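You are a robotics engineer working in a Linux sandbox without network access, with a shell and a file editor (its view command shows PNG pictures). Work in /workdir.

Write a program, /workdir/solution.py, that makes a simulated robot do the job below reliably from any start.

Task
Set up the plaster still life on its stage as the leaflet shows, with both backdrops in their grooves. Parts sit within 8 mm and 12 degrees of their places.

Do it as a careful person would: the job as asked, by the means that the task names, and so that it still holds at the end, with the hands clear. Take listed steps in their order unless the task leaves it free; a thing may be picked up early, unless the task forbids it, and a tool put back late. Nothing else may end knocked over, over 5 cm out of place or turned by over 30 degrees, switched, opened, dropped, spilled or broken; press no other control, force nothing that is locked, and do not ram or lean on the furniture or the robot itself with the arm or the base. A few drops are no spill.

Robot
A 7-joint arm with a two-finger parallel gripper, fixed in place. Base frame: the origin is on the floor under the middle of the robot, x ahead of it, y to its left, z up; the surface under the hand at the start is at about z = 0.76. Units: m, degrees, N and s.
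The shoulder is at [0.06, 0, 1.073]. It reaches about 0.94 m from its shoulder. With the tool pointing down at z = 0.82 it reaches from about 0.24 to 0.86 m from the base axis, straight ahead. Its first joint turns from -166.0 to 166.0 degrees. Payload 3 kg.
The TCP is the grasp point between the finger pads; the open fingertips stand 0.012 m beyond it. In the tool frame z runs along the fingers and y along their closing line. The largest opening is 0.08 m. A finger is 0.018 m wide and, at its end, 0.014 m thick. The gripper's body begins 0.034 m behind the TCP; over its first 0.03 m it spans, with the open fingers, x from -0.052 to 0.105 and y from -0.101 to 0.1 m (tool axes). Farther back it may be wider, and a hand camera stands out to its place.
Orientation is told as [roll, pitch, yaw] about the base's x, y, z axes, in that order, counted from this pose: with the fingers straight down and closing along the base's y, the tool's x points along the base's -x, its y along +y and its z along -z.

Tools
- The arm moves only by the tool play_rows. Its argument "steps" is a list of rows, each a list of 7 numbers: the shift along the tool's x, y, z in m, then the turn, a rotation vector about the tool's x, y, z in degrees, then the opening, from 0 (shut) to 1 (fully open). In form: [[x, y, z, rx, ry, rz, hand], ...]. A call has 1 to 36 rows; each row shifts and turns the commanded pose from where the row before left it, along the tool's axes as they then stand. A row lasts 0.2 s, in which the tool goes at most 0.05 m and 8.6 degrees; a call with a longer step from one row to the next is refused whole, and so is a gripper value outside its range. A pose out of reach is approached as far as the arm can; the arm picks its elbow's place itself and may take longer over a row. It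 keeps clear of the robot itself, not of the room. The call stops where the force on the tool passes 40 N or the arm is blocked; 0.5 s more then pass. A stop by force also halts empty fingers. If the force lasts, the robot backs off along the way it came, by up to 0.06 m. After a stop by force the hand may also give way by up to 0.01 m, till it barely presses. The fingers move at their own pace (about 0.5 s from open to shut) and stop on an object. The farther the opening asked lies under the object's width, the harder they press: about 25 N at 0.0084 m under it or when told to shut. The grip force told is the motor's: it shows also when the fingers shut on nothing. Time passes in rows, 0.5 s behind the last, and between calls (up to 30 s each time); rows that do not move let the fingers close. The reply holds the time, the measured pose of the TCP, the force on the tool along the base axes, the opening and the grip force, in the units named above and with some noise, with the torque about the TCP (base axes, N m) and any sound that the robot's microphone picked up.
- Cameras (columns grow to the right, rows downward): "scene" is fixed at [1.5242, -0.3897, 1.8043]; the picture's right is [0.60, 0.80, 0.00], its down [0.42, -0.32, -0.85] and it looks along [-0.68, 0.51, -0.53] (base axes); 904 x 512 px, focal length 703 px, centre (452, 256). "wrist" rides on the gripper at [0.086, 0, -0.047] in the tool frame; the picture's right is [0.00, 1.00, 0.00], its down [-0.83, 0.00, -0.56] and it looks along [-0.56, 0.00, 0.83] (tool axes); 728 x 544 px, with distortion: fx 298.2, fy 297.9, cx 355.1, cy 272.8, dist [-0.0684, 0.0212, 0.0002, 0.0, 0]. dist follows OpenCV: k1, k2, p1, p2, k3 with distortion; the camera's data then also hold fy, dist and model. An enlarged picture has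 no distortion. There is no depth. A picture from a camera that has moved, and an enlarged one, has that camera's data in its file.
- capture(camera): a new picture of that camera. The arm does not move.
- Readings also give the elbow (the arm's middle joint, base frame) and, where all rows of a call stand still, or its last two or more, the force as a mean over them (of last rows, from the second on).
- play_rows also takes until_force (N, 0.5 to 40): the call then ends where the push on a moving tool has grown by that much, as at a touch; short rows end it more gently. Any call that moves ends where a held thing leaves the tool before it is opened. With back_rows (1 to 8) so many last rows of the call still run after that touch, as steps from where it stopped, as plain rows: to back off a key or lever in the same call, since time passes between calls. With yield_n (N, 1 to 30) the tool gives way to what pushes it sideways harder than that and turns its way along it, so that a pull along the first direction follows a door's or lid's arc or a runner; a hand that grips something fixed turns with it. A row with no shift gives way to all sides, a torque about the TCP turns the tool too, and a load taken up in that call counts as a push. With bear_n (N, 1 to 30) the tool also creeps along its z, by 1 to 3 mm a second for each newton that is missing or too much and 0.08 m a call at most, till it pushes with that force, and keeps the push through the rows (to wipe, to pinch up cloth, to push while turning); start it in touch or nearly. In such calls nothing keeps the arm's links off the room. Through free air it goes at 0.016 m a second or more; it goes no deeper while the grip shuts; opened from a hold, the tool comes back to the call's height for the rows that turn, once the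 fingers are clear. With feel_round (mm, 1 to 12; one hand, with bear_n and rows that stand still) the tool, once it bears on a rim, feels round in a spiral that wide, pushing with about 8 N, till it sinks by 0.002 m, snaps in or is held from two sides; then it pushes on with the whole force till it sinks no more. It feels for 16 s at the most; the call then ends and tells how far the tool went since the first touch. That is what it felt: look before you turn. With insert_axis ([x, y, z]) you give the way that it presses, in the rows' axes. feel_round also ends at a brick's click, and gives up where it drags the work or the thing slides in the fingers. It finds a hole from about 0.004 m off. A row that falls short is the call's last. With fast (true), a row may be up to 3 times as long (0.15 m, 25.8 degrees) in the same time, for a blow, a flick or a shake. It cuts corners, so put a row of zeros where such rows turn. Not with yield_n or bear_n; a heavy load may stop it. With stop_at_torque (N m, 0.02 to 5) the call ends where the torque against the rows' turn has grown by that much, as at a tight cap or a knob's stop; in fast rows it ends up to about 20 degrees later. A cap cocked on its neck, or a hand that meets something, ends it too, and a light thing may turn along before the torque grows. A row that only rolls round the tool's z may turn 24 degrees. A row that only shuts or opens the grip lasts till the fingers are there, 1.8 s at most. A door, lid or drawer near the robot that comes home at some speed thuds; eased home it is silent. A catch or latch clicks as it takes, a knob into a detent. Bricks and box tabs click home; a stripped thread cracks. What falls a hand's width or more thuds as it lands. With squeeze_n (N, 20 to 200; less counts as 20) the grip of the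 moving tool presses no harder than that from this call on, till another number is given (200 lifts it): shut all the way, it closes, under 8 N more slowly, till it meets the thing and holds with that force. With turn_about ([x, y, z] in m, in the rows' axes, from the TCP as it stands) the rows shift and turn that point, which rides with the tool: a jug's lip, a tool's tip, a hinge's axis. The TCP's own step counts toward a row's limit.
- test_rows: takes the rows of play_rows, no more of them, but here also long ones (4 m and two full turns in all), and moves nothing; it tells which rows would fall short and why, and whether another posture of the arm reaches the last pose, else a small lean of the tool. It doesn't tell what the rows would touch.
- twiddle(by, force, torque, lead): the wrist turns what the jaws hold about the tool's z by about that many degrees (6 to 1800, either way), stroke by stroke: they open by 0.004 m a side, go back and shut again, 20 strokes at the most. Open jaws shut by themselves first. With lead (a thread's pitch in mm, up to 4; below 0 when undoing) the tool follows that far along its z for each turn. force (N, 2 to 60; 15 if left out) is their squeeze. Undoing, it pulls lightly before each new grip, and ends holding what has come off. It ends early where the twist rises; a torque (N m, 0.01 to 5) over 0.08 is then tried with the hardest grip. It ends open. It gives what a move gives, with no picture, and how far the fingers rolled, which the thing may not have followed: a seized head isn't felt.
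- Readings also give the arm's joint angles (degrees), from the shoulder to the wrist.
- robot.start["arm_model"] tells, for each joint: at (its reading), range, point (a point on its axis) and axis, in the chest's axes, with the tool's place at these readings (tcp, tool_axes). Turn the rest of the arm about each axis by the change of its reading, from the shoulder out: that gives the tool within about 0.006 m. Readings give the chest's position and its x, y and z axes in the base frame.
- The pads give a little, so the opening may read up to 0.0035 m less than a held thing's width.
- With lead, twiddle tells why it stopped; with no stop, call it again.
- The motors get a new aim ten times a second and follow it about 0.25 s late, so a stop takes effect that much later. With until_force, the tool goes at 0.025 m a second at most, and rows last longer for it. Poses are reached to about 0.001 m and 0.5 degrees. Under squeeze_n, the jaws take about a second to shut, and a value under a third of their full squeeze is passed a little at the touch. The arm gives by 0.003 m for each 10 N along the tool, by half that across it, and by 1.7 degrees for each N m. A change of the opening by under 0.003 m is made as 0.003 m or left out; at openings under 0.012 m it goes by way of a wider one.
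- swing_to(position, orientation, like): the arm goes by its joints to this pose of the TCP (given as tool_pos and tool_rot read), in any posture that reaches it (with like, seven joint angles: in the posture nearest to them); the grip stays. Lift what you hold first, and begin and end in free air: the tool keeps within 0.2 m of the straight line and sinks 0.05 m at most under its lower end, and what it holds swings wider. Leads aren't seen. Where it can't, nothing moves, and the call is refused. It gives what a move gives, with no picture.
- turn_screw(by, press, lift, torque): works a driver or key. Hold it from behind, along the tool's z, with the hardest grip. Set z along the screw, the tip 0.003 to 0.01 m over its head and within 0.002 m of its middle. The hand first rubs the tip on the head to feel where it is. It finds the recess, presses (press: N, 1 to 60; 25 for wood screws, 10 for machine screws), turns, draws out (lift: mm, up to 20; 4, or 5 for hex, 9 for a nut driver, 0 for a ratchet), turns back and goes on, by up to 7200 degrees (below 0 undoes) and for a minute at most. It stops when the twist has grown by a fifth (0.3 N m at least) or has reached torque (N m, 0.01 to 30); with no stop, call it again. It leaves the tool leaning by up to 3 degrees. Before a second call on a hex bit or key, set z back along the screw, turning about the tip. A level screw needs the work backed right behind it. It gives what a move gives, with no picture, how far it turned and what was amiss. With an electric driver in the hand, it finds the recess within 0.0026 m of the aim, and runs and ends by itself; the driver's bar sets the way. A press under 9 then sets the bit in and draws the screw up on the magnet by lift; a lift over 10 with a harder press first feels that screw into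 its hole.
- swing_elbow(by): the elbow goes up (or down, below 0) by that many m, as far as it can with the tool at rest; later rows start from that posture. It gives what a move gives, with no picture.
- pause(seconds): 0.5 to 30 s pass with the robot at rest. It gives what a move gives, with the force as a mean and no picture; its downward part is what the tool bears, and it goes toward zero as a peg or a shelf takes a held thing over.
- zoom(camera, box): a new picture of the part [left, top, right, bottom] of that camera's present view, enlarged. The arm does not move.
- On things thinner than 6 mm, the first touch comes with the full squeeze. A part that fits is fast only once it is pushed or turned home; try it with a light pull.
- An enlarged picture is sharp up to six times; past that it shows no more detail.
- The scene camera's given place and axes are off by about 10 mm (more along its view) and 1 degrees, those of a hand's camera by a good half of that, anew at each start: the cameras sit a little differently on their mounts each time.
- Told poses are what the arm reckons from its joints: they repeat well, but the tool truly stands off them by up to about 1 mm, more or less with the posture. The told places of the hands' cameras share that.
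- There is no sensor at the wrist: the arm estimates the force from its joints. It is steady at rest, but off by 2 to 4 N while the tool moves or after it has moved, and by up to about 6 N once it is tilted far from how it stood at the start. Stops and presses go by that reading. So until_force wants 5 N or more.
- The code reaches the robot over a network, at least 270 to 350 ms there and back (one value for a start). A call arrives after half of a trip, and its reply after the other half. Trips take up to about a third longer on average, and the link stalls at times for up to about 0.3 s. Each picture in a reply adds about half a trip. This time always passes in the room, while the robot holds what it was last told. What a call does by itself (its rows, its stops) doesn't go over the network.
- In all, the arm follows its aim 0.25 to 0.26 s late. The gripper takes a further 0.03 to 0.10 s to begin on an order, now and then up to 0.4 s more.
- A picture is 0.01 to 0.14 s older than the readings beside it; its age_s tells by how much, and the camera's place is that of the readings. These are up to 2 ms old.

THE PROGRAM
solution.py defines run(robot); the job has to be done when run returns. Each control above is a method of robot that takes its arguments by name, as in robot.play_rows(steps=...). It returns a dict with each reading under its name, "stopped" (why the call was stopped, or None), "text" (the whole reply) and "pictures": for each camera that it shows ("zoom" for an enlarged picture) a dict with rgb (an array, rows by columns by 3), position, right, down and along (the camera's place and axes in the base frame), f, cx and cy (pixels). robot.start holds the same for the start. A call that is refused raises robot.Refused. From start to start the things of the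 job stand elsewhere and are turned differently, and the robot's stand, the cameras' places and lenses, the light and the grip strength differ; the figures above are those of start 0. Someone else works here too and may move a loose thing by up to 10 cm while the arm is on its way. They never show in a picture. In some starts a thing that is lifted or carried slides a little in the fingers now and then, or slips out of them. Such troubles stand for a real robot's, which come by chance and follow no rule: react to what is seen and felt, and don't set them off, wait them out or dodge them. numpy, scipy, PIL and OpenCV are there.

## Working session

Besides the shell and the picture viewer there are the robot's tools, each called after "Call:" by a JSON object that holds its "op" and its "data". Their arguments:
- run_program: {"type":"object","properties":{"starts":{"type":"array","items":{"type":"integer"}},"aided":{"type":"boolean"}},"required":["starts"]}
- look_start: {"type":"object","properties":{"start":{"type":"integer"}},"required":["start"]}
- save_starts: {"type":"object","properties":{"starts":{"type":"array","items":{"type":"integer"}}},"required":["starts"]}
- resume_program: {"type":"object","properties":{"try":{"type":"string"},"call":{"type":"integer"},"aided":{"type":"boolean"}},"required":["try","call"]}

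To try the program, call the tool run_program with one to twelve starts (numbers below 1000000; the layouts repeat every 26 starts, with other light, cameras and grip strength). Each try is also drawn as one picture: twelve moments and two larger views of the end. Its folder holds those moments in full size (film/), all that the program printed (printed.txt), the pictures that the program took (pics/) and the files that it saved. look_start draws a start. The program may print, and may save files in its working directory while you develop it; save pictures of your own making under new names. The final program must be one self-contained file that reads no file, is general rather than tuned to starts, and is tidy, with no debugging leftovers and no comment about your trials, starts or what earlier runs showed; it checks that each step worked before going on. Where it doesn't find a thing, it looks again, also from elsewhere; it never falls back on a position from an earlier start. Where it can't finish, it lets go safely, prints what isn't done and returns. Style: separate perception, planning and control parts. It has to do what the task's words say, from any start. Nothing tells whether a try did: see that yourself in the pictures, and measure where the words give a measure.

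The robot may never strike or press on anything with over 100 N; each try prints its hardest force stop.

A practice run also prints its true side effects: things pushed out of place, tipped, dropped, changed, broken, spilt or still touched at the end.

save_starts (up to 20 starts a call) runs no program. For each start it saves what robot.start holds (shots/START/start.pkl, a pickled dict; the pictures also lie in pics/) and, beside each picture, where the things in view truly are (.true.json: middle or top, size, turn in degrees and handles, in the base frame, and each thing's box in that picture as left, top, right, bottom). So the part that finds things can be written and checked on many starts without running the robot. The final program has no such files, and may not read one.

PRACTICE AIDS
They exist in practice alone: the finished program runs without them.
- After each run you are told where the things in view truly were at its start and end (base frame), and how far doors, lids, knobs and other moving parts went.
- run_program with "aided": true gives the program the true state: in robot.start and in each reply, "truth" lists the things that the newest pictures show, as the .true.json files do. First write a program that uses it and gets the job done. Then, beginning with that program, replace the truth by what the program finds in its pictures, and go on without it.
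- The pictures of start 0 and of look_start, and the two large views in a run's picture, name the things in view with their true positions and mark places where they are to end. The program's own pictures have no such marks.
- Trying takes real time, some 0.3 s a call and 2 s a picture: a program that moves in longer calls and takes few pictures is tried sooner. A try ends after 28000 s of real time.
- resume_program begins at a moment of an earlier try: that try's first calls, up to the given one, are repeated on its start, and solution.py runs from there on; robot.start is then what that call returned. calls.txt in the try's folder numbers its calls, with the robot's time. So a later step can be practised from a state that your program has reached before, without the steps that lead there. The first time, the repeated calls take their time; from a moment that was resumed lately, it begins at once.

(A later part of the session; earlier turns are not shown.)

View /workdir/dev/s.png

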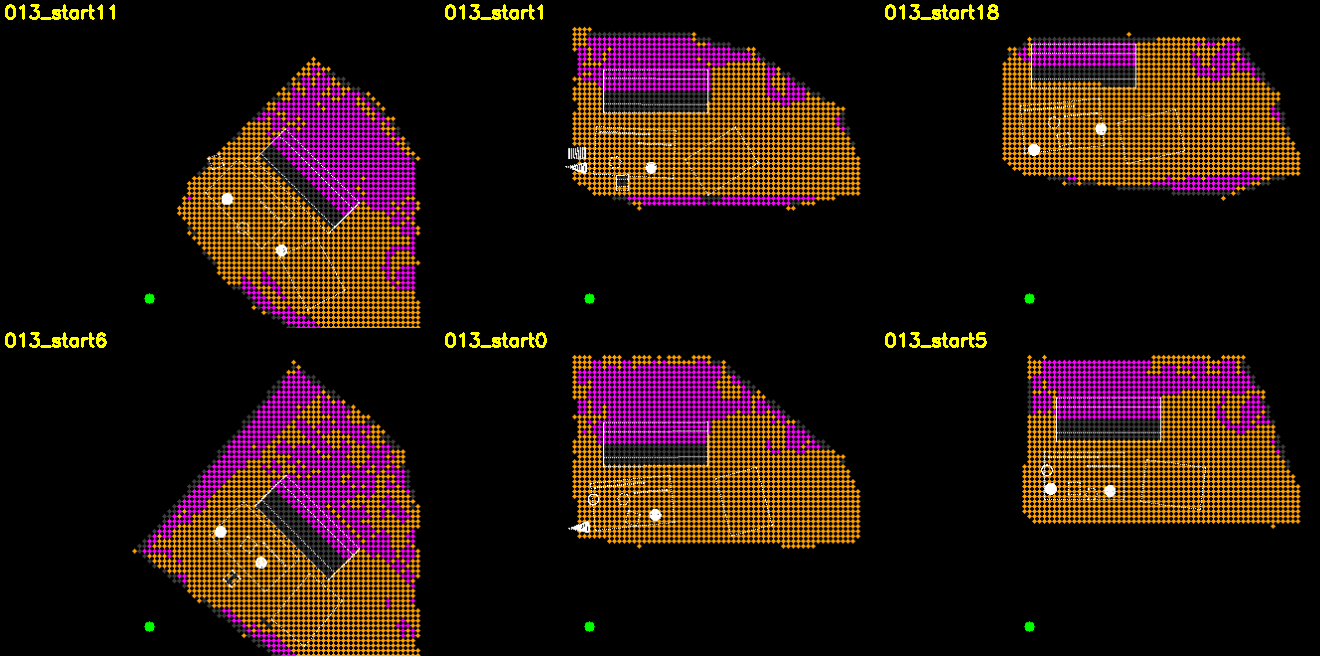

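```bash
cd /workdir; wc -l src/*.py; cat src/10_geometry.py src/15_things.py
```

```text
  101 src/10_geometry.py
  132 src/15_things.py
  303 src/20_vision.py
  261 src/30_finding.py
   72 src/40_kinematics.py
  110 src/45_room.py
   61 src/50_grasps.py
  254 src/55_planner.py
  143 src/60_arm.py
  211 src/70_lookout.py
  284 src/80_job.py
 1932 total


# ======================================================================================
# Geometry
# ======================================================================================

UP = np.array([0.0, 0.0, 1.0])
EX, EY, EZ = np.eye(3)


def unit(v):
    v = np.asarray(v, float)
    return v / np.maximum(np.linalg.norm(v, axis=-1, keepdims=True), 1e-12)


def turn(axis, degrees):
    """Rotation matrix (or a stack of them) about an axis."""
    angle = np.radians(np.asarray(degrees, float))[..., None]
    return Rotation.from_rotvec(unit(axis) * angle).as_matrix()


def pose(rotation=None, position=(0.0, 0.0, 0.0)):
    """4 x 4 pose (or a stack of them)."""
    rotation = np.eye(3) if rotation is None else np.asarray(rotation, float)
    position = np.asarray(position, float)
    T = np.zeros(np.broadcast_shapes(rotation.shape[:-2], position.shape[:-1]) + (4, 4))
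    T[..., :3, :3], T[..., :3, 3], T[..., 3, 3] = rotation, position, 1.0
    return T


def flat_pose(x, y, z, yaw=0.0):
    return pose(turn(UP, yaw), (x, y, z))


def inverse(T):
    Rt = np.swapaxes(T[..., :3, :3], -1, -2)
    return pose(Rt, -(Rt @ T[..., :3, 3:])[..., 0])


def apply(T, points):
    """Points (n, 3), or one point, carried by a pose or by each of a stack of poses."""
    points = np.asarray(points, float)
    if points.ndim == 1:
        return T[..., :3, :3] @ points + T[..., :3, 3]
    return points @ np.swapaxes(T[..., :3, :3], -1, -2) + T[..., None, :3, 3]


def shifted(T, shift):
    """The pose moved by a vector given in base axes."""
    return pose(T[..., :3, :3], T[..., :3, 3] + shift)


def nudge(six):
    """Small pose from a shift and a rotation vector."""
    return pose(Rotation.from_rotvec(six[3:]).as_matrix(), six[:3])


def yaw_of(T):
    return np.degrees(np.arctan2(T[..., 1, 0], T[..., 0, 0]))


def wrapped(degrees, period=360.0):
    return (degrees + period / 2) % period - period / 2


def angle_between(a, b):
    return np.degrees(np.arccos(np.clip(np.sum(unit(a) * unit(b), -1), -1, 1)))


def pose_gap(A, B):
    """Distance (m) and angle (degrees) between two poses."""
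    cos = (np.sum(A[..., :3, :3] * B[..., :3, :3], (-1, -2)) - 1) / 2
    return (np.linalg.norm(A[..., :3, 3] - B[..., :3, 3], axis=-1),
            np.degrees(np.arccos(np.clip(cos, -1, 1))))


def between(A, B, step, step_degrees):
    """Poses on the straight way from A (left out) to B, no farther apart than the steps."""
    distance, angle = pose_gap(A, B)
    n = max(1, int(np.ceil(max(distance / step, angle / step_degrees))))
    share = np.arange(1, n + 1)[:, None] / n
    spin = Rotation.from_matrix(A[:3, :3].T @ B[:3, :3]).as_rotvec()
    return pose(A[:3, :3] @ Rotation.from_rotvec(share * spin).as_matrix(),
                A[:3, 3] + share * (B[:3, 3] - A[:3, 3]))


def axes_from_z(z, x_hint):
    """Rotation with this z axis and its x axis as near to the hint as can be."""
    z = unit(z)
    y = unit(np.cross(z, x_hint))
    return np.stack([np.cross(y, z), y, np.broadcast_to(z, y.shape)], -1)


def ring(radius, z, n):
    a = np.arange(n) * 2 * np.pi / n
    return np.stack([radius * np.cos(a), radius * np.sin(a), np.full(n, z)], -1)


def grid(*ranges):
    """All combinations of the given values, one to a row."""
    return np.stack(np.meshgrid(*ranges, indexing="ij"), -1).reshape(-1, len(ranges)).astype(float)


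# ======================================================================================
# The shapes of the hand and of the things (m)
# ======================================================================================

CORNERS = grid([-1, 1], [-1, 1], [-1, 1])


class Blocks:
    """A set of boxes, each given by its pose and its half sizes."""

    def __init__(self, poses=(), halves=()):
        self.poses, self.halves = np.reshape(poses, (-1, 4, 4)), np.reshape(halves, (-1, 3))

    def __add__(self, other):
        return Blocks(np.concatenate([self.poses, other.poses]), np.concatenate([self.halves, other.halves]))

    def __getitem__(self, which):
        return Blocks(self.poses[which], self.halves[which])

    def moved(self, T):
        return Blocks(T @ self.poses, self.halves)

    def corners(self):
        return apply(self.poses, CORNERS * self.halves[:, None]).reshape(-1, 3)

    def distance(self, points):
        """From each point to the nearest box; negative inside one."""
        nearest = np.full(points.shape[:-1], 1.0)
        for T, half in zip(self.poses, self.halves):
            out = np.abs((points - T[:3, 3]) @ T[:3, :3]) - half
            nearest = np.minimum(nearest, np.linalg.norm(np.maximum(out, 0), axis=-1) + np.minimum(out.max(-1), 0))
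        return nearest

    def crossed(self, eye, points):
        """Whether the line of sight to each point passes through a box."""
        hit = np.zeros(points.shape[:-1], bool)
        for T, half in zip(self.poses, self.halves):
            start, way = (eye - T[:3, 3]) @ T[:3, :3], (points - eye) @ T[:3, :3] + 1e-12
            a, b = (-half - start) / way, (half - start) / way
            enter, leave = np.minimum(a, b).max(-1), np.maximum(a, b).min(-1)
            hit |= (enter < leave) & (enter < 0.995) & (leave > 0)
        return hit


def span(x, y, z):
    """The box between these limits, given in mm."""
    limits = np.sort(np.array([x, y, z], float), 1) / 1000
    return Blocks(pose(None, limits.mean(1)), np.diff(limits)[:, 0] / 2)


def slanted(axis, degrees, middle, half):
    """A turned box, given in mm."""
    return Blocks(pose(turn(axis, degrees), np.array(middle) / 1000), np.array(half) / 1000)


FULL_OPENING = 0.08
CAMERA_PLACE = np.array([0.086, 0.0, -0.047])
FINGER_BLOCKS = 6
BLOCKS_IN_VIEW = 7


def hand_blocks(opening):
    """The hand in the tool frame: fingers first, then its body, its camera and the wrist."""
    blocks = Blocks()
    for side in (1, -1):
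        pad = opening * 500
        blocks += span((-9, 9), (side * pad, side * (pad + 14.5)), (-7, 12))
        blocks += slanted(EX, side * 31, (0, side * (pad + 15), -15), (10, 5.5, 13))
        blocks += span((-10.5, 10.5), (side * (pad + 10), side * (pad + 26.5)), (-34, -24))
    return (blocks + span((-19, 19), (-101, 101), (-62, -34)) + span((-23, 23), (-101, 106), (-112, -62))
            + span((-53, -19), (-17, 17), (-80, -43)) + slanted(EY, -34, (92, 0, -62), (14, 14, 18))
            + slanted(EY, -21, (55, 0, -83), (36, 6, 6)) + span((-42, 42), (-90, 46), (-160, -104)))


def rectangle(half_x, half_y, z=0.0):
    return np.array([[half_x, half_y, z], [-half_x, half_y, z], [-half_x, -half_y, z], [half_x, -half_y, z]])


TABLE = 0.76

# The frames of the stage and of the cast board lie in the middle of their tops.
STAGE = span((-120, 120), (-85, 85), (-18, 0))
BOARD = span((-160, 160), (-95, 95), (-16, 0))
STAGE_TOP = TABLE + 0.018
BOARD_TOP = TABLE + 0.016
GROOVE_DEPTH = 0.012
GROOVE_HALF_WIDTH = 0.0023
GROOVE_END_PLAY = 0.0007
LINE_HALF_WIDTH = 0.0007
MARKS = {"cube": flat_pose(-0.0481, 0.0229, 0, 30), "tube": flat_pose(0.0621, 0.0289, 0),
         "prism": flat_pose(0.012, -0.0442, 0)}

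# The leaflet's frame lies in the middle of its foot; the sheet leans back along y.
LEAFLET_LEAN = 28.0
LEAFLET_SHEET = slanted(EX, -LEAFLET_LEAN, turn(EX, -LEAFLET_LEAN) @ [0, 1, 148.5], (210, 1, 148.5))
LEAFLET = slanted(EX, -LEAFLET_LEAN, turn(EX, -LEAFLET_LEAN) @ [0, 20, 148.5], (210, 20, 148.5))

# A backdrop's frame lies in its middle, with x along its width and z along its height.
Backdrop = namedtuple("Backdrop", "half material on_stage on_board")
BACKDROPS = {
    "wide backdrop": Backdrop(np.array([0.1, 0.002, 0.07]), "grey",
                              flat_pose(0.0081, 0.0749, 0.058), flat_pose(-0.045, 0.076, 0.058)),
    "narrow backdrop": Backdrop(np.array([0.065, 0.002, 0.07]), "navy",
                                flat_pose(-0.108, 0.0009, 0.058, 90), flat_pose(0.078, 0.038, 0.058)),
}

# A plaster part's frame lies half way up its axis, z.
BALL_RADIUS = 0.022
BORE_RADIUS = 0.013
VERTICES = {
    "cube": CORNERS * 0.024,
    "tube": np.vstack([ring(0.021, 0.034, 32), ring(0.021, -0.034, 32)]),
    "cone": np.vstack([ring(0.022, -0.04, 32), [[0, 0, 0.04]]]),
    "ball": np.vstack([ring(BALL_RADIUS * np.cos(a), BALL_RADIUS * np.sin(a), 16)
                       for a in np.radians(np.arange(-90, 91, 22.5))]),
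    "prism": np.vstack([ring(0.024, 0.026, 6), ring(0.024, -0.026, 6)]),
}
PARTS = tuple(VERTICES)
HALF_HEIGHT = {name: v[:, 2].max() for name, v in VERTICES.items()}

# Where each thing belongs in the stage's frame, in the order of the leaflet's steps.
PLACES = {
    **{name: backdrop.on_stage for name, backdrop in BACKDROPS.items()},
    "cube": shifted(MARKS["cube"], 0.024 * UP),
    "tube": shifted(MARKS["tube"], 0.034 * UP),
    "cone": shifted(MARKS["cube"], 0.088 * UP),
    "ball": shifted(MARKS["tube"], (0.068 + np.sqrt(BALL_RADIUS ** 2 - BORE_RADIUS ** 2)) * UP),
    "prism": shifted(MARKS["prism"], 0.026 * UP),
}
RESTS_ON = {"cone": "cube", "ball": "tube"}
```

```bash
cd /workdir; cat src/20_vision.py
```

```text
# ======================================================================================
# Perception: pictures, and fitting the edges of a known shape to them
# ======================================================================================

def ramp(x, zero, one):
    return np.clip((x - zero) / (one - zero), 0, 1)


def told_pose(picture):
    axes = np.stack([picture["right"], picture["down"], picture["along"]], 1)
    return pose(Rotation.from_matrix(axes).as_matrix(), picture["position"])


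class Camera:
    """What is learnt about the hand camera.

    Its told poses are the tool's pose times the mount, plus a shift in base axes; truly it sits off
    the mount by the error. Neutral is the warmth of white, level the brightness of the stage."""

    def __init__(self, picture, tool):
        told = told_pose(picture)
        self.mount = pose(tool[:3, :3].T @ told[:3, :3], CAMERA_PLACE)
        self.shift = told[:3, 3] - apply(tool, CAMERA_PLACE)
        self.error = np.eye(4)
        self.neutral, self.level = 0.1, 70.0
        self.f, self.centre = picture["f"], np.array([picture["cx"], picture["cy"]])
        self.size = np.array(picture["rgb"].shape[1::-1])

    def learn_mount(self, views):
        """Tells the mount from the shift, given views with the tool turned in different ways."""
        A = np.vstack([np.hstack([v.tool[:3, :3], np.eye(3)]) for v in views] + [0.3 * np.eye(3, 6)])
        b = np.concatenate([v.told[:3, 3] - v.tool[:3, 3] for v in views] + [0.3 * CAMERA_PLACE])
        place, self.shift = np.split(np.linalg.lstsq(A, b, rcond=None)[0], 2)
        spin = Rotation.from_matrix([v.tool[:3, :3].T @ v.told[:3, :3] for v in views]).mean()
        self.mount = pose(spin.as_matrix(), place)


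class View:
    """One picture of the hand camera, freed of distortion, with the hand masked out."""

    def __init__(self, picture, camera, tool, opening):
        self.camera, self.tool = camera, tool
        self.f, self.centre = picture["f"], np.array([picture["cx"], picture["cy"]])
        self.told = told_pose(picture)
        rgb = picture["rgb"]
        if np.any(picture.get("dist", 0)):
            ideal = np.array([[self.f, 0, self.centre[0]], [0, self.f, self.centre[1]], [0, 0, 1]])
            real = ideal.copy()
            real[1, 1] = picture.get("fy", self.f)
            rgb = cv2.undistort(rgb, real, np.asarray(picture["dist"], float), None, ideal)
        self.rgb = rgb
        self.clear = self._outside_hand(opening)
        self._layers = {}

    @property
    def pose(self):
        return shifted(self.told, -self.camera.shift) @ self.camera.error

    @property
    def tool_then(self):
        """The tool's pose at the moment of the picture."""
        return shifted(self.told, -self.camera.shift) @ inverse(self.camera.mount)

    @property
    def eye(self):
        return self.pose[:3, 3]

    def project(self, points):
        T = self.pose
        local = (points - T[:3, 3]) @ T[:3, :3]
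        return self.centre + self.f * local[..., :2] / np.maximum(local[..., 2:], 1e-3)

    def _outside_hand(self, opening):
        mask = np.ones(self.rgb.shape[:2], np.uint8)
        blocks = hand_blocks(opening)
        for k in range(BLOCKS_IN_VIEW):
            corners = apply(self.tool @ blocks.poses[k], CORNERS * (blocks.halves[k] + 0.002))
            pixels = np.clip(self.project(corners), -20000, 20000).astype(np.int32)
            cv2.fillConvexPoly(mask, cv2.convexHull(pixels), 0)
        return mask

    def colour_terms(self):
        """Smoothed picture, its warmth (log of red over blue) and its brightness."""
        smooth = cv2.GaussianBlur(self.rgb.astype(np.float32), (0, 0), 0.7)
        return smooth, np.log((smooth[..., 0] + 6) / (smooth[..., 2] + 6)), smooth.mean(2)

    def layer(self, material):
        """Red, green, blue and how much each pixel looks like the material."""
        key = (material, self.camera.neutral)
        if key not in self._layers:
            smooth, warmth, light = self.colour_terms()
            likeness = MATERIALS[material](warmth - self.camera.neutral, light / self.camera.level)
            if len(self._layers) > 2:
                self._layers.pop(next(iter(self._layers)))
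            self._layers[key] = np.dstack([smooth, likeness]).astype(np.float32)
        return self._layers[key]

    def sample(self, image, points):
        """The image's values where the points appear; zero outside of it."""
        pixels = self.project(points).reshape(-1, 2).astype(np.float32)
        padded = np.zeros((len(pixels) // 1024 + 1, 1024, 2), np.float32)
        padded.reshape(-1, 2)[:len(pixels)] = pixels
        values = cv2.remap(image, padded, None, cv2.INTER_LINEAR)
        return values.reshape((-1,) + image.shape[2:])[:len(pixels)].reshape(points.shape[:-1] + image.shape[2:])

    def sees(self, points, screens=None):
        """Which points lie in the picture, behind neither the hand nor any of the screens."""
        seen = self.sample(self.clear, points) > 0
        if screens is not None:
            seen &= ~screens.crossed(self.eye, points)
        return seen

    def likeness(self, material, points):
        return self.sample(self.layer(material), points)[..., 3]


def printed(warm, light):
    """Colourless and full of fine detail."""
    plain = ramp(np.abs(warm), 0.35, 0.2)
    detail = np.abs(light - cv2.GaussianBlur(light, (0, 0), 2.5)) * cv2.erode(plain, np.ones((5, 5)))
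    return plain * ramp(cv2.GaussianBlur(detail, (0, 0), 6), 0.03, 0.08)


def plaster(warm, light):
    """Light and colourless; in the shade it is dimmer and a little warmer."""
    return ramp(warm, 0.31, 0.2) * ramp(warm, -0.3, -0.2) * ramp(light * np.exp(3.5 * np.clip(warm, -0.15, 0.12)), 0.85, 1.1)


MATERIALS = {
    "print": printed,
    "cloth": lambda warm, light: ramp(warm, 0.6, 0.9),
    "wood": lambda warm, light: ramp(warm, 0.14, 0.26) * ramp(warm, 0.8, 0.6),
    "plaster": plaster,
    "lit plaster": lambda warm, light: plaster(warm, light) * (0.4 + 0.6 * ramp(light, 1.2, 1.7)),
    "slate": lambda warm, light: ramp(warm, 0.15, 0.0) * ramp(warm, -0.5, -0.35) * ramp(light, 1.7, 1.3),
    "navy": lambda warm, light: ramp(warm, -0.2, -0.33),
    "grey": lambda warm, light: ramp(warm, 0.28, 0.16) * ramp(warm, -0.32, -0.2) * ramp(light, 2.0, 1.5),
    "paper": lambda warm, light: ramp(warm, 0.3, 0.18) * ramp(warm, -0.3, -0.15) * ramp(light, 0.9, 1.3),
}

SMOOTH, SHARP, PAINTED = range(3)


class Outline:
    """Points along a shape's edges, each with its direction and the normals of its two faces.

    For a painted edge the second normal points from its light side to its dark side."""

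    def __init__(self, material, spacing):
        self.material, self.spacing = material, spacing
        self.rows = np.zeros((0, 14))

    def add_edge(self, a, b, normal, other, kind):
        a, b = np.asarray(a, float), np.asarray(b, float)
        length = np.linalg.norm(b - a)
        n = max(1, int(round(length / self.spacing)))
        points = a + (np.arange(n)[:, None] + 0.5) / n * (b - a)
        rest = np.concatenate([unit(b - a), normal, other, [length / n, kind]])
        self.rows = np.vstack([self.rows, np.hstack([points, np.tile(rest, (n, 1))])])

    def add_solid(self, vertices):
        hull = ConvexHull(vertices)
        normals = hull.equations[:, :3]
        for i, neighbours in enumerate(hull.neighbors):
            for k, j in enumerate(neighbours):
                bend = angle_between(normals[i], normals[j])
                if i < j and bend > 0.5:
                    a, b = vertices[np.delete(hull.simplices[i], k)]
                    self.add_edge(a, b, normals[i], normals[j], SHARP if bend > 25 else SMOOTH)
        return self

    def add_patch(self, corners, normal, dark):
        """A flat polygon that is darker, or lighter, than what lies round it."""
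        for a, b in zip(corners, np.roll(corners, -1, 0)):
            out = unit(np.cross(b - a, normal))
            out *= np.sign(out @ (a - corners.mean(0)))
            self.add_edge(a, b, normal, -out if dark else out, PAINTED)
        return self

    def visible(self, T, eye):
        """The edge points that show from the eye, for a stack of poses.

        Gives each one's pose number, place, normal across the line of sight, length and kind;
        points on the silhouette count as SMOOTH."""
        rows, kind = self.rows, self.rows[:, 13]
        sight = apply(inverse(T), eye)[:, None] - rows[:, :3]
        front = np.sum(sight * rows[:, 6:9], -1) > 0
        other = np.sum(sight * rows[:, 9:12], -1) > 0
        rim = (front != other) & (kind != PAINTED)
        k, i = np.nonzero(rim | (front & ((kind == PAINTED) | (other & (kind == SHARP)))))
        across = np.cross(rows[i, 3:6], unit(sight[k, i]))
        length = rows[i, 12] * np.linalg.norm(across, axis=1)
        out = rows[i, 9:12] + rows[i, 6:9] * (kind[i, None] != PAINTED)
        across = unit(across) * np.where(np.sum(across * out, 1, keepdims=True) < 0, -1, 1)
        R = T[k, :3, :3]
        return (k, np.einsum("nij,nj->ni", R, rows[i, :3]) + T[k, :3, 3], np.einsum("nij,nj->ni", R, across),
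                length, np.where(rim[k, i], SMOOTH, kind[i]))


class BallOutline:
    """The silhouette of a ball."""

    material = "plaster"

    def __init__(self, radius):
        self.radius, self.circle = radius, ring(1.0, 0.0, 40)

    def visible(self, T, eye):
        sight = eye - T[:, :3, 3]
        sin = self.radius / np.linalg.norm(sight, axis=1)[:, None, None]
        frame = pose(axes_from_z(sight, [0.6, 0.8, 0.0]))
        normals = (apply(frame, self.circle) * np.sqrt(1 - np.minimum(sin, 1) ** 2) + sin * unit(sight)[:, None])
        k = np.repeat(np.arange(len(T)), len(self.circle))
        normals = normals.reshape(-1, 3)
        length = np.full(len(k), 2 * np.pi * self.radius / len(self.circle))
        return k, T[k, :3, 3] + self.radius * normals, normals, length, np.full(len(k), SMOOTH)


Matches = namedtuple("Matches", "pose_number point normal length offset strength")


def match_edges(view, outline, T, reach, screens=None):
    """For each visible edge point, how far across it the picture shows that edge, and how clearly."""
    found = outline.visible(T, view.eye)
    seen = view.sees(found[1], screens)
    k, points, normals, length, kind = (a[seen] for a in found)
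    if len(k) == 0:
        return Matches(k, points, normals, length, length, length)
    pixel = np.median((points - view.eye) @ view.pose[:3, 2]) / view.f
    step = max(reach / 8, 0.8 * pixel)
    n = max(2, int(np.ceil(reach / step)))
    offsets = np.arange(-n - 3, n + 4) * step
    profile = view.sample(view.layer(outline.material), points[:, None] + offsets[:, None] * normals[:, None])
    colour, likeness = profile[..., :3], profile[..., 3]
    drop = colour[:, 1:-3] - colour[:, 3:-1]
    change = np.sqrt(np.einsum("nkc,nkc->nk", drop, drop) / 3)
    painted = kind == PAINTED
    change[painted] = np.maximum(drop[painted].mean(2), 0)
    left, middle, right = change[:, :-2], change[:, 1:-1], change[:, 2:]
    contrast = middle / (colour[:, 3:-3, 1] + 25)
    inside, outside = likeness[:, :-6], likeness[:, 6:]
    fits = np.where((kind == SMOOTH)[:, None], inside * (1 - 0.25 * outside), 0.8 * np.minimum(inside, outside))
    fits[painted] = 1
    strength = fits * contrast ** 2 / (contrast ** 2 + 0.005) * ((middle >= left) & (middle > right))
    liking = strength * np.sqrt(np.minimum(contrast, 0.4)) * np.exp(-(offsets[3:-3] / (n * step)) ** 2)
    best = (np.arange(len(k)), liking.argmax(1))
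    bend = np.minimum(left[best] - 2 * middle[best] + right[best], -1e-6)
    offset = offsets[3:-3][best[1]] + step * np.clip(0.5 * (left[best] - right[best]) / bend, -0.5, 0.5)
    return Matches(k, points, normals, length, offset, strength[best])


FREE = np.eye(6)
ON_LEVEL = FREE[[0, 1, 5]]


def fit_poses(outlines, T, views, reaches, freedom=FREE, screens=None):
    """Moves each of a stack of poses till the edges of a thing's outlines lie on those in the views.

    The rows of freedom are the shifts and turns (base axes, about the shape's middle) allowed."""
    T = np.array(T).reshape(-1, 4, 4)
    damping = freedom @ np.diag([1e-3] * 3 + [2e-6] * 3) @ freedom.T
    for reach in reaches:
        each = [match_edges(view, outline, T, reach, screens) for view in views for outline in outlines]
        m = Matches(*map(np.concatenate, zip(*each)))
        k = m.pose_number
        J = np.hstack([m.normal, np.cross(m.point - T[k, :3, 3], m.normal)]) @ freedom.T
        summing = csr_matrix((m.length * m.strength, (k, np.arange(len(k)))), (len(T), len(k)))
        move = np.zeros((len(T), len(freedom)))
        for scale in (0.6 * reach, 0.3 * reach, 0.2 * reach):
            miss = m.offset - np.sum(J * move[k], 1)
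            Jw = J / (1 + (miss[:, None] / scale) ** 2)
            normal = summing @ (Jw[:, :, None] * J[:, None]).reshape(len(k), len(freedom) ** 2)
            right = summing @ (Jw * m.offset[:, None])
            move = np.linalg.solve(normal.reshape(-1, *damping.shape) + damping, right[..., None])[..., 0]
        move = move @ freedom
        T = pose(Rotation.from_rotvec(move[:, 3:]).as_matrix() @ T[:, :3, :3], T[:, :3, 3] + move[:, :3])
    return T


def edge_support(outlines, T, views, tolerance=0.001, screens=None):
    """For each pose, the share (0 to 1) of the thing's visible edges that the views bear out."""
    T = np.reshape(T, (-1, 4, 4))
    borne, total = np.zeros(len(T)), np.full(len(T), 0.02)
    for view, outline in product(views, outlines):
        slack = max(tolerance, np.linalg.norm(T[0, :3, 3] - view.eye) / view.f)
        m = match_edges(view, outline, T, 2 * slack, screens)
        borne += np.bincount(m.pose_number, m.length * m.strength * np.exp(-0.5 * (m.offset / slack) ** 2), len(T))
        total += np.bincount(m.pose_number, m.length, len(T))
    return borne / total


def best_fit(outlines, T, views, reaches, freedom=FREE, screens=None):
    """Fits many first guesses, dropping the worse ones on the way; gives the best and its support."""
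    T = np.reshape(T, (-1, 4, 4))
    for i in range(0, len(reaches), 2):
        T = fit_poses(outlines, T, views, reaches[i:i + 2], freedom, screens)
        tolerance = max(0.001, reaches[i:i + 2][-1] / 4)
        support = edge_support(outlines, T, views, tolerance, screens)
        order = np.argsort(-support)
        T = T[order[:max(2, len(T) // 3)]]
    return T[0], support[order[0]]
```

```bash
cd /workdir; cat src/30_finding.py
```

```text
# ======================================================================================
# Perception: finding the things
# ======================================================================================

COARSE = (0.02, 0.015, 0.01, 0.007, 0.004, 0.003, 0.002, 0.002)
FINE = (0.005, 0.003, 0.002, 0.0015)


def make_outlines():
    stage = Outline("slate", 0.005).add_solid(STAGE.corners())
    for backdrop in BACKDROPS.values():
        slot = rectangle(backdrop.half[0] + GROOVE_END_PLAY, GROOVE_HALF_WIDTH, -backdrop.on_stage[2, 3])
        stage.add_patch(apply(backdrop.on_stage, slot), UP, dark=True)
    for out in (LINE_HALF_WIDTH, -LINE_HALF_WIDTH):
        for name, corners in (("cube", rectangle(0.0259 + out, 0.0259 + out)), ("tube", ring(0.023 + out, 0, 36)),
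                              ("prism", ring(0.0261 + out / np.cos(np.pi / 6), 0, 6))):
            stage.add_patch(apply(MARKS[name], corners), UP, dark=out < 0)
    outlines = {"stage": stage, "board": Outline("wood", 0.01).add_solid(BOARD.corners()),
                "leaflet": Outline("paper", 0.01).add_solid(LEAFLET_SHEET.corners()),
                "ball": BallOutline(BALL_RADIUS)}
    for name, backdrop in BACKDROPS.items():
        outlines[name] = Outline(backdrop.material, 0.006).add_solid(CORNERS * backdrop.half)
    for name in ("cube", "tube", "cone", "prism"):
        outlines[name] = Outline("plaster", 0.006 if name in ("cube", "prism") else 0.009).add_solid(VERTICES[name])
    for z in (1, -1):
        outlines["tube"].add_patch(ring(BORE_RADIUS, z * HALF_HEIGHT["tube"], 20), z * UP, dark=True)
    return {name: [outline] for name, outline in outlines.items()}


OUTLINES = make_outlines()


def board_outlines(names):
    """The cast board with the named backdrops standing in it."""
    return OUTLINES["board"] + [Outline(b.material, 0.01).add_solid(apply(b.on_board, CORNERS * b.half))
                                for b in map(BACKDROPS.get, names)]


def gauge_colours(camera, view):
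    """First guess of the colour cast and the gain, from the light things in a wide picture."""
    _, warmth, light = view.colour_terms()
    bright = (light > np.percentile(light, 60)) & (warmth < 0.7) & (view.clear > 0)
    camera.neutral = float(np.median(warmth[bright])) - 0.06
    camera.level = 0.5 * float(np.percentile(light, 90))


def gauge_colours_on_stage(camera, stage, views):
    """The colour cast and the gain, from the stage's own colour."""
    points = apply(stage, grid(np.linspace(-0.09, 0.1, 12), np.linspace(-0.07, 0.06, 9), [0]))
    warmth, light = zip(*([np.median(v.sample(term, points)[v.sees(points)]) for term in v.colour_terms()[1:]]
                          for v in views if v.sees(points).any()))
    camera.neutral, camera.level = float(np.median(warmth)) + 0.15, float(np.median(light))


def search_level(views, probes, height, count):
    """The likeliest poses of a thing that stands level, anywhere within the arm's reach.

    A probe is a material and the points of the thing's frame where it should show."""
    cell, size, border = 0.01, 220, 45
    xy = (grid(np.arange(size), np.arange(size)) - size / 2) * cell
    maps = {}
    for material, points in probes:
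        for z in np.unique(points[:, 2].round(3)):
            plane = np.column_stack([xy, np.full(len(xy), height + z)])
            seen = np.array([v.sees(plane) for v in views])
            likeness = np.array([v.likeness(material, plane) for v in views])
            mean = (likeness * seen).sum(0) / np.maximum(seen.sum(0), 1)
            maps[material, z] = np.pad(mean.reshape(size, size).astype(np.float32), border)
    yaws = np.arange(0, 360, 6.0)
    scores = np.ones((len(yaws), size, size), np.float32)
    for score, yaw in zip(scores, yaws):
        for material, points in probes:
            cells = np.round(points @ turn(UP, yaw).T / cell).astype(int) + border
            score *= 0.1 + sum(maps[material, z][i:i + size, j:j + size]
                               for (i, j, _), z in zip(cells, points[:, 2].round(3))) / len(points)
    peaks = np.flatnonzero(scores == ndimage.maximum_filter(scores, 7, mode="wrap"))
    turns, cells = np.divmod(peaks[np.argsort(-scores.ravel()[peaks])[:count]], size * size)
    return pose(turn(UP, yaws[turns]), np.column_stack([xy[cells], np.full(len(cells), height)]))


def slab_probes(material, half_x, half_y):
    inside = grid(np.linspace(-1, 1, 7) * (half_x - 0.012), np.linspace(-1, 1, 5) * (half_y - 0.012), [0])
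    around = grid(np.linspace(-1, 1, 9), np.linspace(-1, 1, 7), [0])
    around = around[np.abs(around).max(1) == 1] * [half_x + 0.015, half_y + 0.015, 0]
    return [(material, inside), ("cloth", around)]


def jolts(shift, yaws=(0,)):
    """Small level moves, to start a fit from."""
    moves = grid([0, -shift, shift], [0, -shift, shift], [0], yaws)
    return pose(turn(UP, moves[:, 3]), moves[:, :3])


def find_stage(views, screens=None, near=None):
    """The stage anywhere in the views, with first guesses also round a pose where it is expected."""
    guesses = search_level(views, slab_probes("slate", *STAGE.halves[0, :2]), STAGE_TOP, 8)
    guesses = np.concatenate([guesses, guesses @ pose(turn(UP, 180))])
    if near is not None:
        guesses = np.concatenate([guesses, near @ jolts(0.025)])
    return best_fit(OUTLINES["stage"], guesses, views, COARSE, ON_LEVEL, screens)


def find_board(views, names):
    """The cast board, with the named backdrops standing in it."""
    probes = slab_probes("wood", *BOARD.halves[0, :2])
    for b in map(BACKDROPS.get, names):
        probes.append((b.material, apply(b.on_board, grid(np.linspace(-0.7, 0.7, 5), [0], [-0.4, 0.1, 0.6]) * b.half)))
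    guesses = search_level(views, probes, BOARD_TOP, 4)[:, None] @ jolts(0.015, [-5, 5])
    return best_fit(board_outlines(names), guesses, views, COARSE, ON_LEVEL)


def find_leaflet(views):
    lean = turn(EX, -LEAFLET_LEAN)
    sheet = grid(np.linspace(-0.19, 0.19, 9), [0], [0.03, 0.09, 0.15, 0.21, 0.27]) @ lean.T
    around = np.vstack([grid(np.linspace(-0.2, 0.2, 9), [0], [-0.02, 0.325]),
                        grid([-0.235, 0.235], [0], [0.03, 0.09, 0.15, 0.21, 0.27])]) @ lean.T
    guesses = search_level(views, [("print", sheet), ("cloth", around)], TABLE, 12)
    return best_fit(OUTLINES["leaflet"], guesses, views, (0.04, 0.03) + COARSE, ON_LEVEL)


def fit_backdrop(name, slot, views, screens):
    """A backdrop that stands in a groove, where it can only slide and lean a little; and its support."""
    along = slot[:3, 0]
    lean = np.concatenate([np.cross(along, 0.06 * UP), along])
    guesses = slot @ pose(turn(EX, [-2, 0, 2]), [[0, 0.002, 0], [0, 0, 0], [0, -0.002, 0]])
    return best_fit(OUTLINES[name], guesses, views, FINE, np.array([np.append(along, np.zeros(3)), lean]), screens)


def calibrate(camera, stage, views):
    """Finds the error of the camera's mount from several views of the stage; gives its pose and support."""
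    camera.learn_mount(views)
    outlines = OUTLINES["stage"]
    sightings = []
    for view in views:
        T, _ = best_fit(outlines, stage @ jolts(0.014), [view], COARSE[1:5], FREE[[0, 1, 2, 5]])
        T, support = best_fit(outlines, T, [view], COARSE[3:] + (0.001,))
        if support > 0.45:
            sightings.append((view, inverse(view.pose) @ T))
    if len(sightings) < 4:
        return stage, 0.0
    for scale in (0.02, 0.004, 0.001, 0.0004, 0.0004):
        rows, offsets, weights = [], [], []
        for view, sighting in sightings:
            seen = view.pose @ sighting
            m = match_edges(view, outlines[0], seen[None], 0.001)
            expected = apply(stage @ inverse(seen), m.point)
            R = view.pose[:3, :3]
            of_stage = np.hstack([m.normal, np.cross(expected - stage[:3, 3], m.normal)]) @ ON_LEVEL.T
            rows.append(np.hstack([of_stage, -m.normal @ R, -np.cross(m.point - view.eye, m.normal) @ R]))
            offsets.append(m.offset + np.sum((m.point - expected) * m.normal, 1))
            weights.append(m.length * m.strength)
        J, offset, weight = map(np.concatenate, (rows, offsets, weights))
        Jw = J * (weight / (1 + (offset / scale) ** 2))[:, None]
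        move = np.linalg.solve(Jw.T @ J + np.diag([1e-4, 1e-4, 1e-6] + [3e-4] * 3 + [1e-5] * 3), Jw.T @ offset)
        stage = pose(turn(UP, np.degrees(move[2])) @ stage[:3, :3], stage[:3, 3] + [move[0], move[1], 0])
        camera.error = camera.error @ nudge(move[3:])
    return stage, edge_support(outlines, stage, views)[0]


def plaster_spots(views, centre, radius, screens, solids, count):
    """Places near the centre where every view shows a patch of plaster with something else round it."""
    cell = 0.006
    steps = np.arange(-radius, radius, cell)
    heights = TABLE + np.array([0.02, 0.034, 0.048, 0.07, 0.09])
    points = grid(centre[0] + steps, centre[1] + steps, heights)
    cores, contrasts = [], []
    for view in views:
        scale = view.f / max((np.append(centre[:2], BOARD_TOP) - view.eye) @ view.pose[:3, 2], 0.1)
        bore = cv2.getStructuringElement(cv2.MORPH_ELLIPSE, (int(BORE_RADIUS * scale) * 2 + 3,) * 2)
        white = view.layer("lit plaster")[..., 3]
        white = cv2.morphologyEx(cv2.medianBlur(white, 5), cv2.MORPH_CLOSE, bore)
        core = view.sample(cv2.GaussianBlur(white, (0, 0), 0.007 * scale), points)
        wide = view.sample(cv2.blur(white, (int(0.1 * scale),) * 2), points)
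        seen = view.sees(points, screens)
        cores.append(np.where(seen, core, np.nan))
        contrasts.append(np.where(seen, core - wide, np.nan))
    seen = np.isfinite(cores).sum(0)
    core = np.nansum(cores, 0) / np.maximum(seen, 1)
    score = core ** 3 * np.nansum(contrasts, 0) / (seen + 1) * (solids.distance(points) > 0.012)
    score = score.reshape(len(steps), len(steps), len(heights))
    peaks = np.flatnonzero((score == ndimage.maximum_filter(score, (9, 9, 7))) & (score > 0.03))
    return points[peaks[np.argsort(-score.ravel()[peaks])[:count]]]


def leaning(tilt, count):
    """Rotations that lean the z axis by this much, toward evenly spread sides."""
    return turn(UP, np.arange(count) * 360 / count) @ turn(EY, tilt)


def spun(rotations, degrees):
    return np.concatenate([rotations @ turn(UP, d) for d in degrees])


ATTITUDES = {
    "cube": np.concatenate([spun(leaning(0, 1), (0, 22, 45, 67)), spun(leaning(24, 8), (0, 30, 60))]),
    "tube": np.concatenate([leaning(0, 1), leaning(25, 6), leaning(55, 10), leaning(90, 16)[:8]]),
    "cone": np.concatenate([leaning(0, 1), leaning(25, 8), leaning(65, 8), leaning(105, 14)]),
    "ball": leaning(0, 1),
    "prism": spun(np.concatenate([leaning(0, 1), leaning(25, 6), leaning(90, 16)[:8]]), (0, 30)),
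}


def surface_points(vertices):
    """Points spread over a part's surface, drawn in a little."""
    hull, spread = ConvexHull(vertices), np.random.default_rng(0)
    faces = vertices[hull.simplices]
    areas = np.linalg.norm(np.cross(faces[:, 1] - faces[:, 0], faces[:, 2] - faces[:, 0]), axis=1)
    faces = faces[spread.choice(len(faces), 300, p=areas / areas.sum())]
    points = np.sum(faces * spread.dirichlet([1, 1, 1], len(faces))[..., None], 1)
    return points - 0.003 * unit(points - points.mean(0))


BODIES = {name: surface_points(vertices) for name, vertices in VERTICES.items()}


def sightings(points, views, screens):
    """How many views' worth of the points can be seen."""
    return sum(view.sees(points, screens).mean() for view in views)


def plaster_support(name, T, views, screens, ground):
    """How well a part at this pose is borne out: by its edges, by plaster all over it, and by its resting on something."""
    body = apply(T, BODIES[name])
    filled = np.concatenate([v.likeness("plaster", body)[v.sees(body, screens)] for v in views] + [[0.0]]).mean()
    gap = ground.distance(apply(T, VERTICES[name])).min()
    edges = edge_support(OUTLINES[name], T, views, 0.001, screens)[0]
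    return edges * ramp(filled, 0.45, 0.85) * ramp(gap, 0.012, 0.004) * ramp(gap, -0.014, -0.006)


def fit_part_at(name, spot, views, screens, ground):
    """The best pose of this part, lying any way, at a spot of plaster; and its support."""
    R = ATTITUDES[name]
    T, _ = best_fit(OUTLINES[name], pose(R, spot - R @ BODIES[name].mean(0)), views, COARSE, FREE, screens)
    seen = sightings(apply(T, BODIES[name]), views, screens)
    return T, plaster_support(name, T, views, screens, ground) * ramp(seen, 0.7, 1.7)


def find_parts(spots, views, screens, ground):
    """Gives each part the spot that it fits best, no two in one place: {name: (pose, support)}."""
    fits = [(name, *fit_part_at(name, spot, views, screens, ground)) for spot in spots for name in PARTS]
    found, taken = {}, []
    for name, T, support in sorted(fits, key=lambda fit: -fit[2]):
        middle = apply(T, BODIES[name].mean(0))
        if all(np.linalg.norm(middle - other) > 0.03 for other in taken):
            found.setdefault(name, (T, support))
            taken.append(middle)
    return found


def follow_part(name, T, views, screens, ground, freedom=FREE):
    """Fits a part that should be near this pose; gives its pose and support."""
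    T, _ = best_fit(OUTLINES[name], shifted(T, jolts(0.006)[:, :3, 3]), views, COARSE[3:] + (0.0015,), freedom, screens)
    return T, plaster_support(name, T, views, screens, ground)


def shows_cloth(view, points):
    """Whether the view shows the table's cloth at each of the points."""
    red, green, blue = np.log(view.sample(cv2.GaussianBlur(view.rgb, (0, 0), view.f / 130), points) + 6.0).T
    return view.sees(points) & (green - blue > 0.45) & (red - green > 0.1) & (red - green < 0.8)
```

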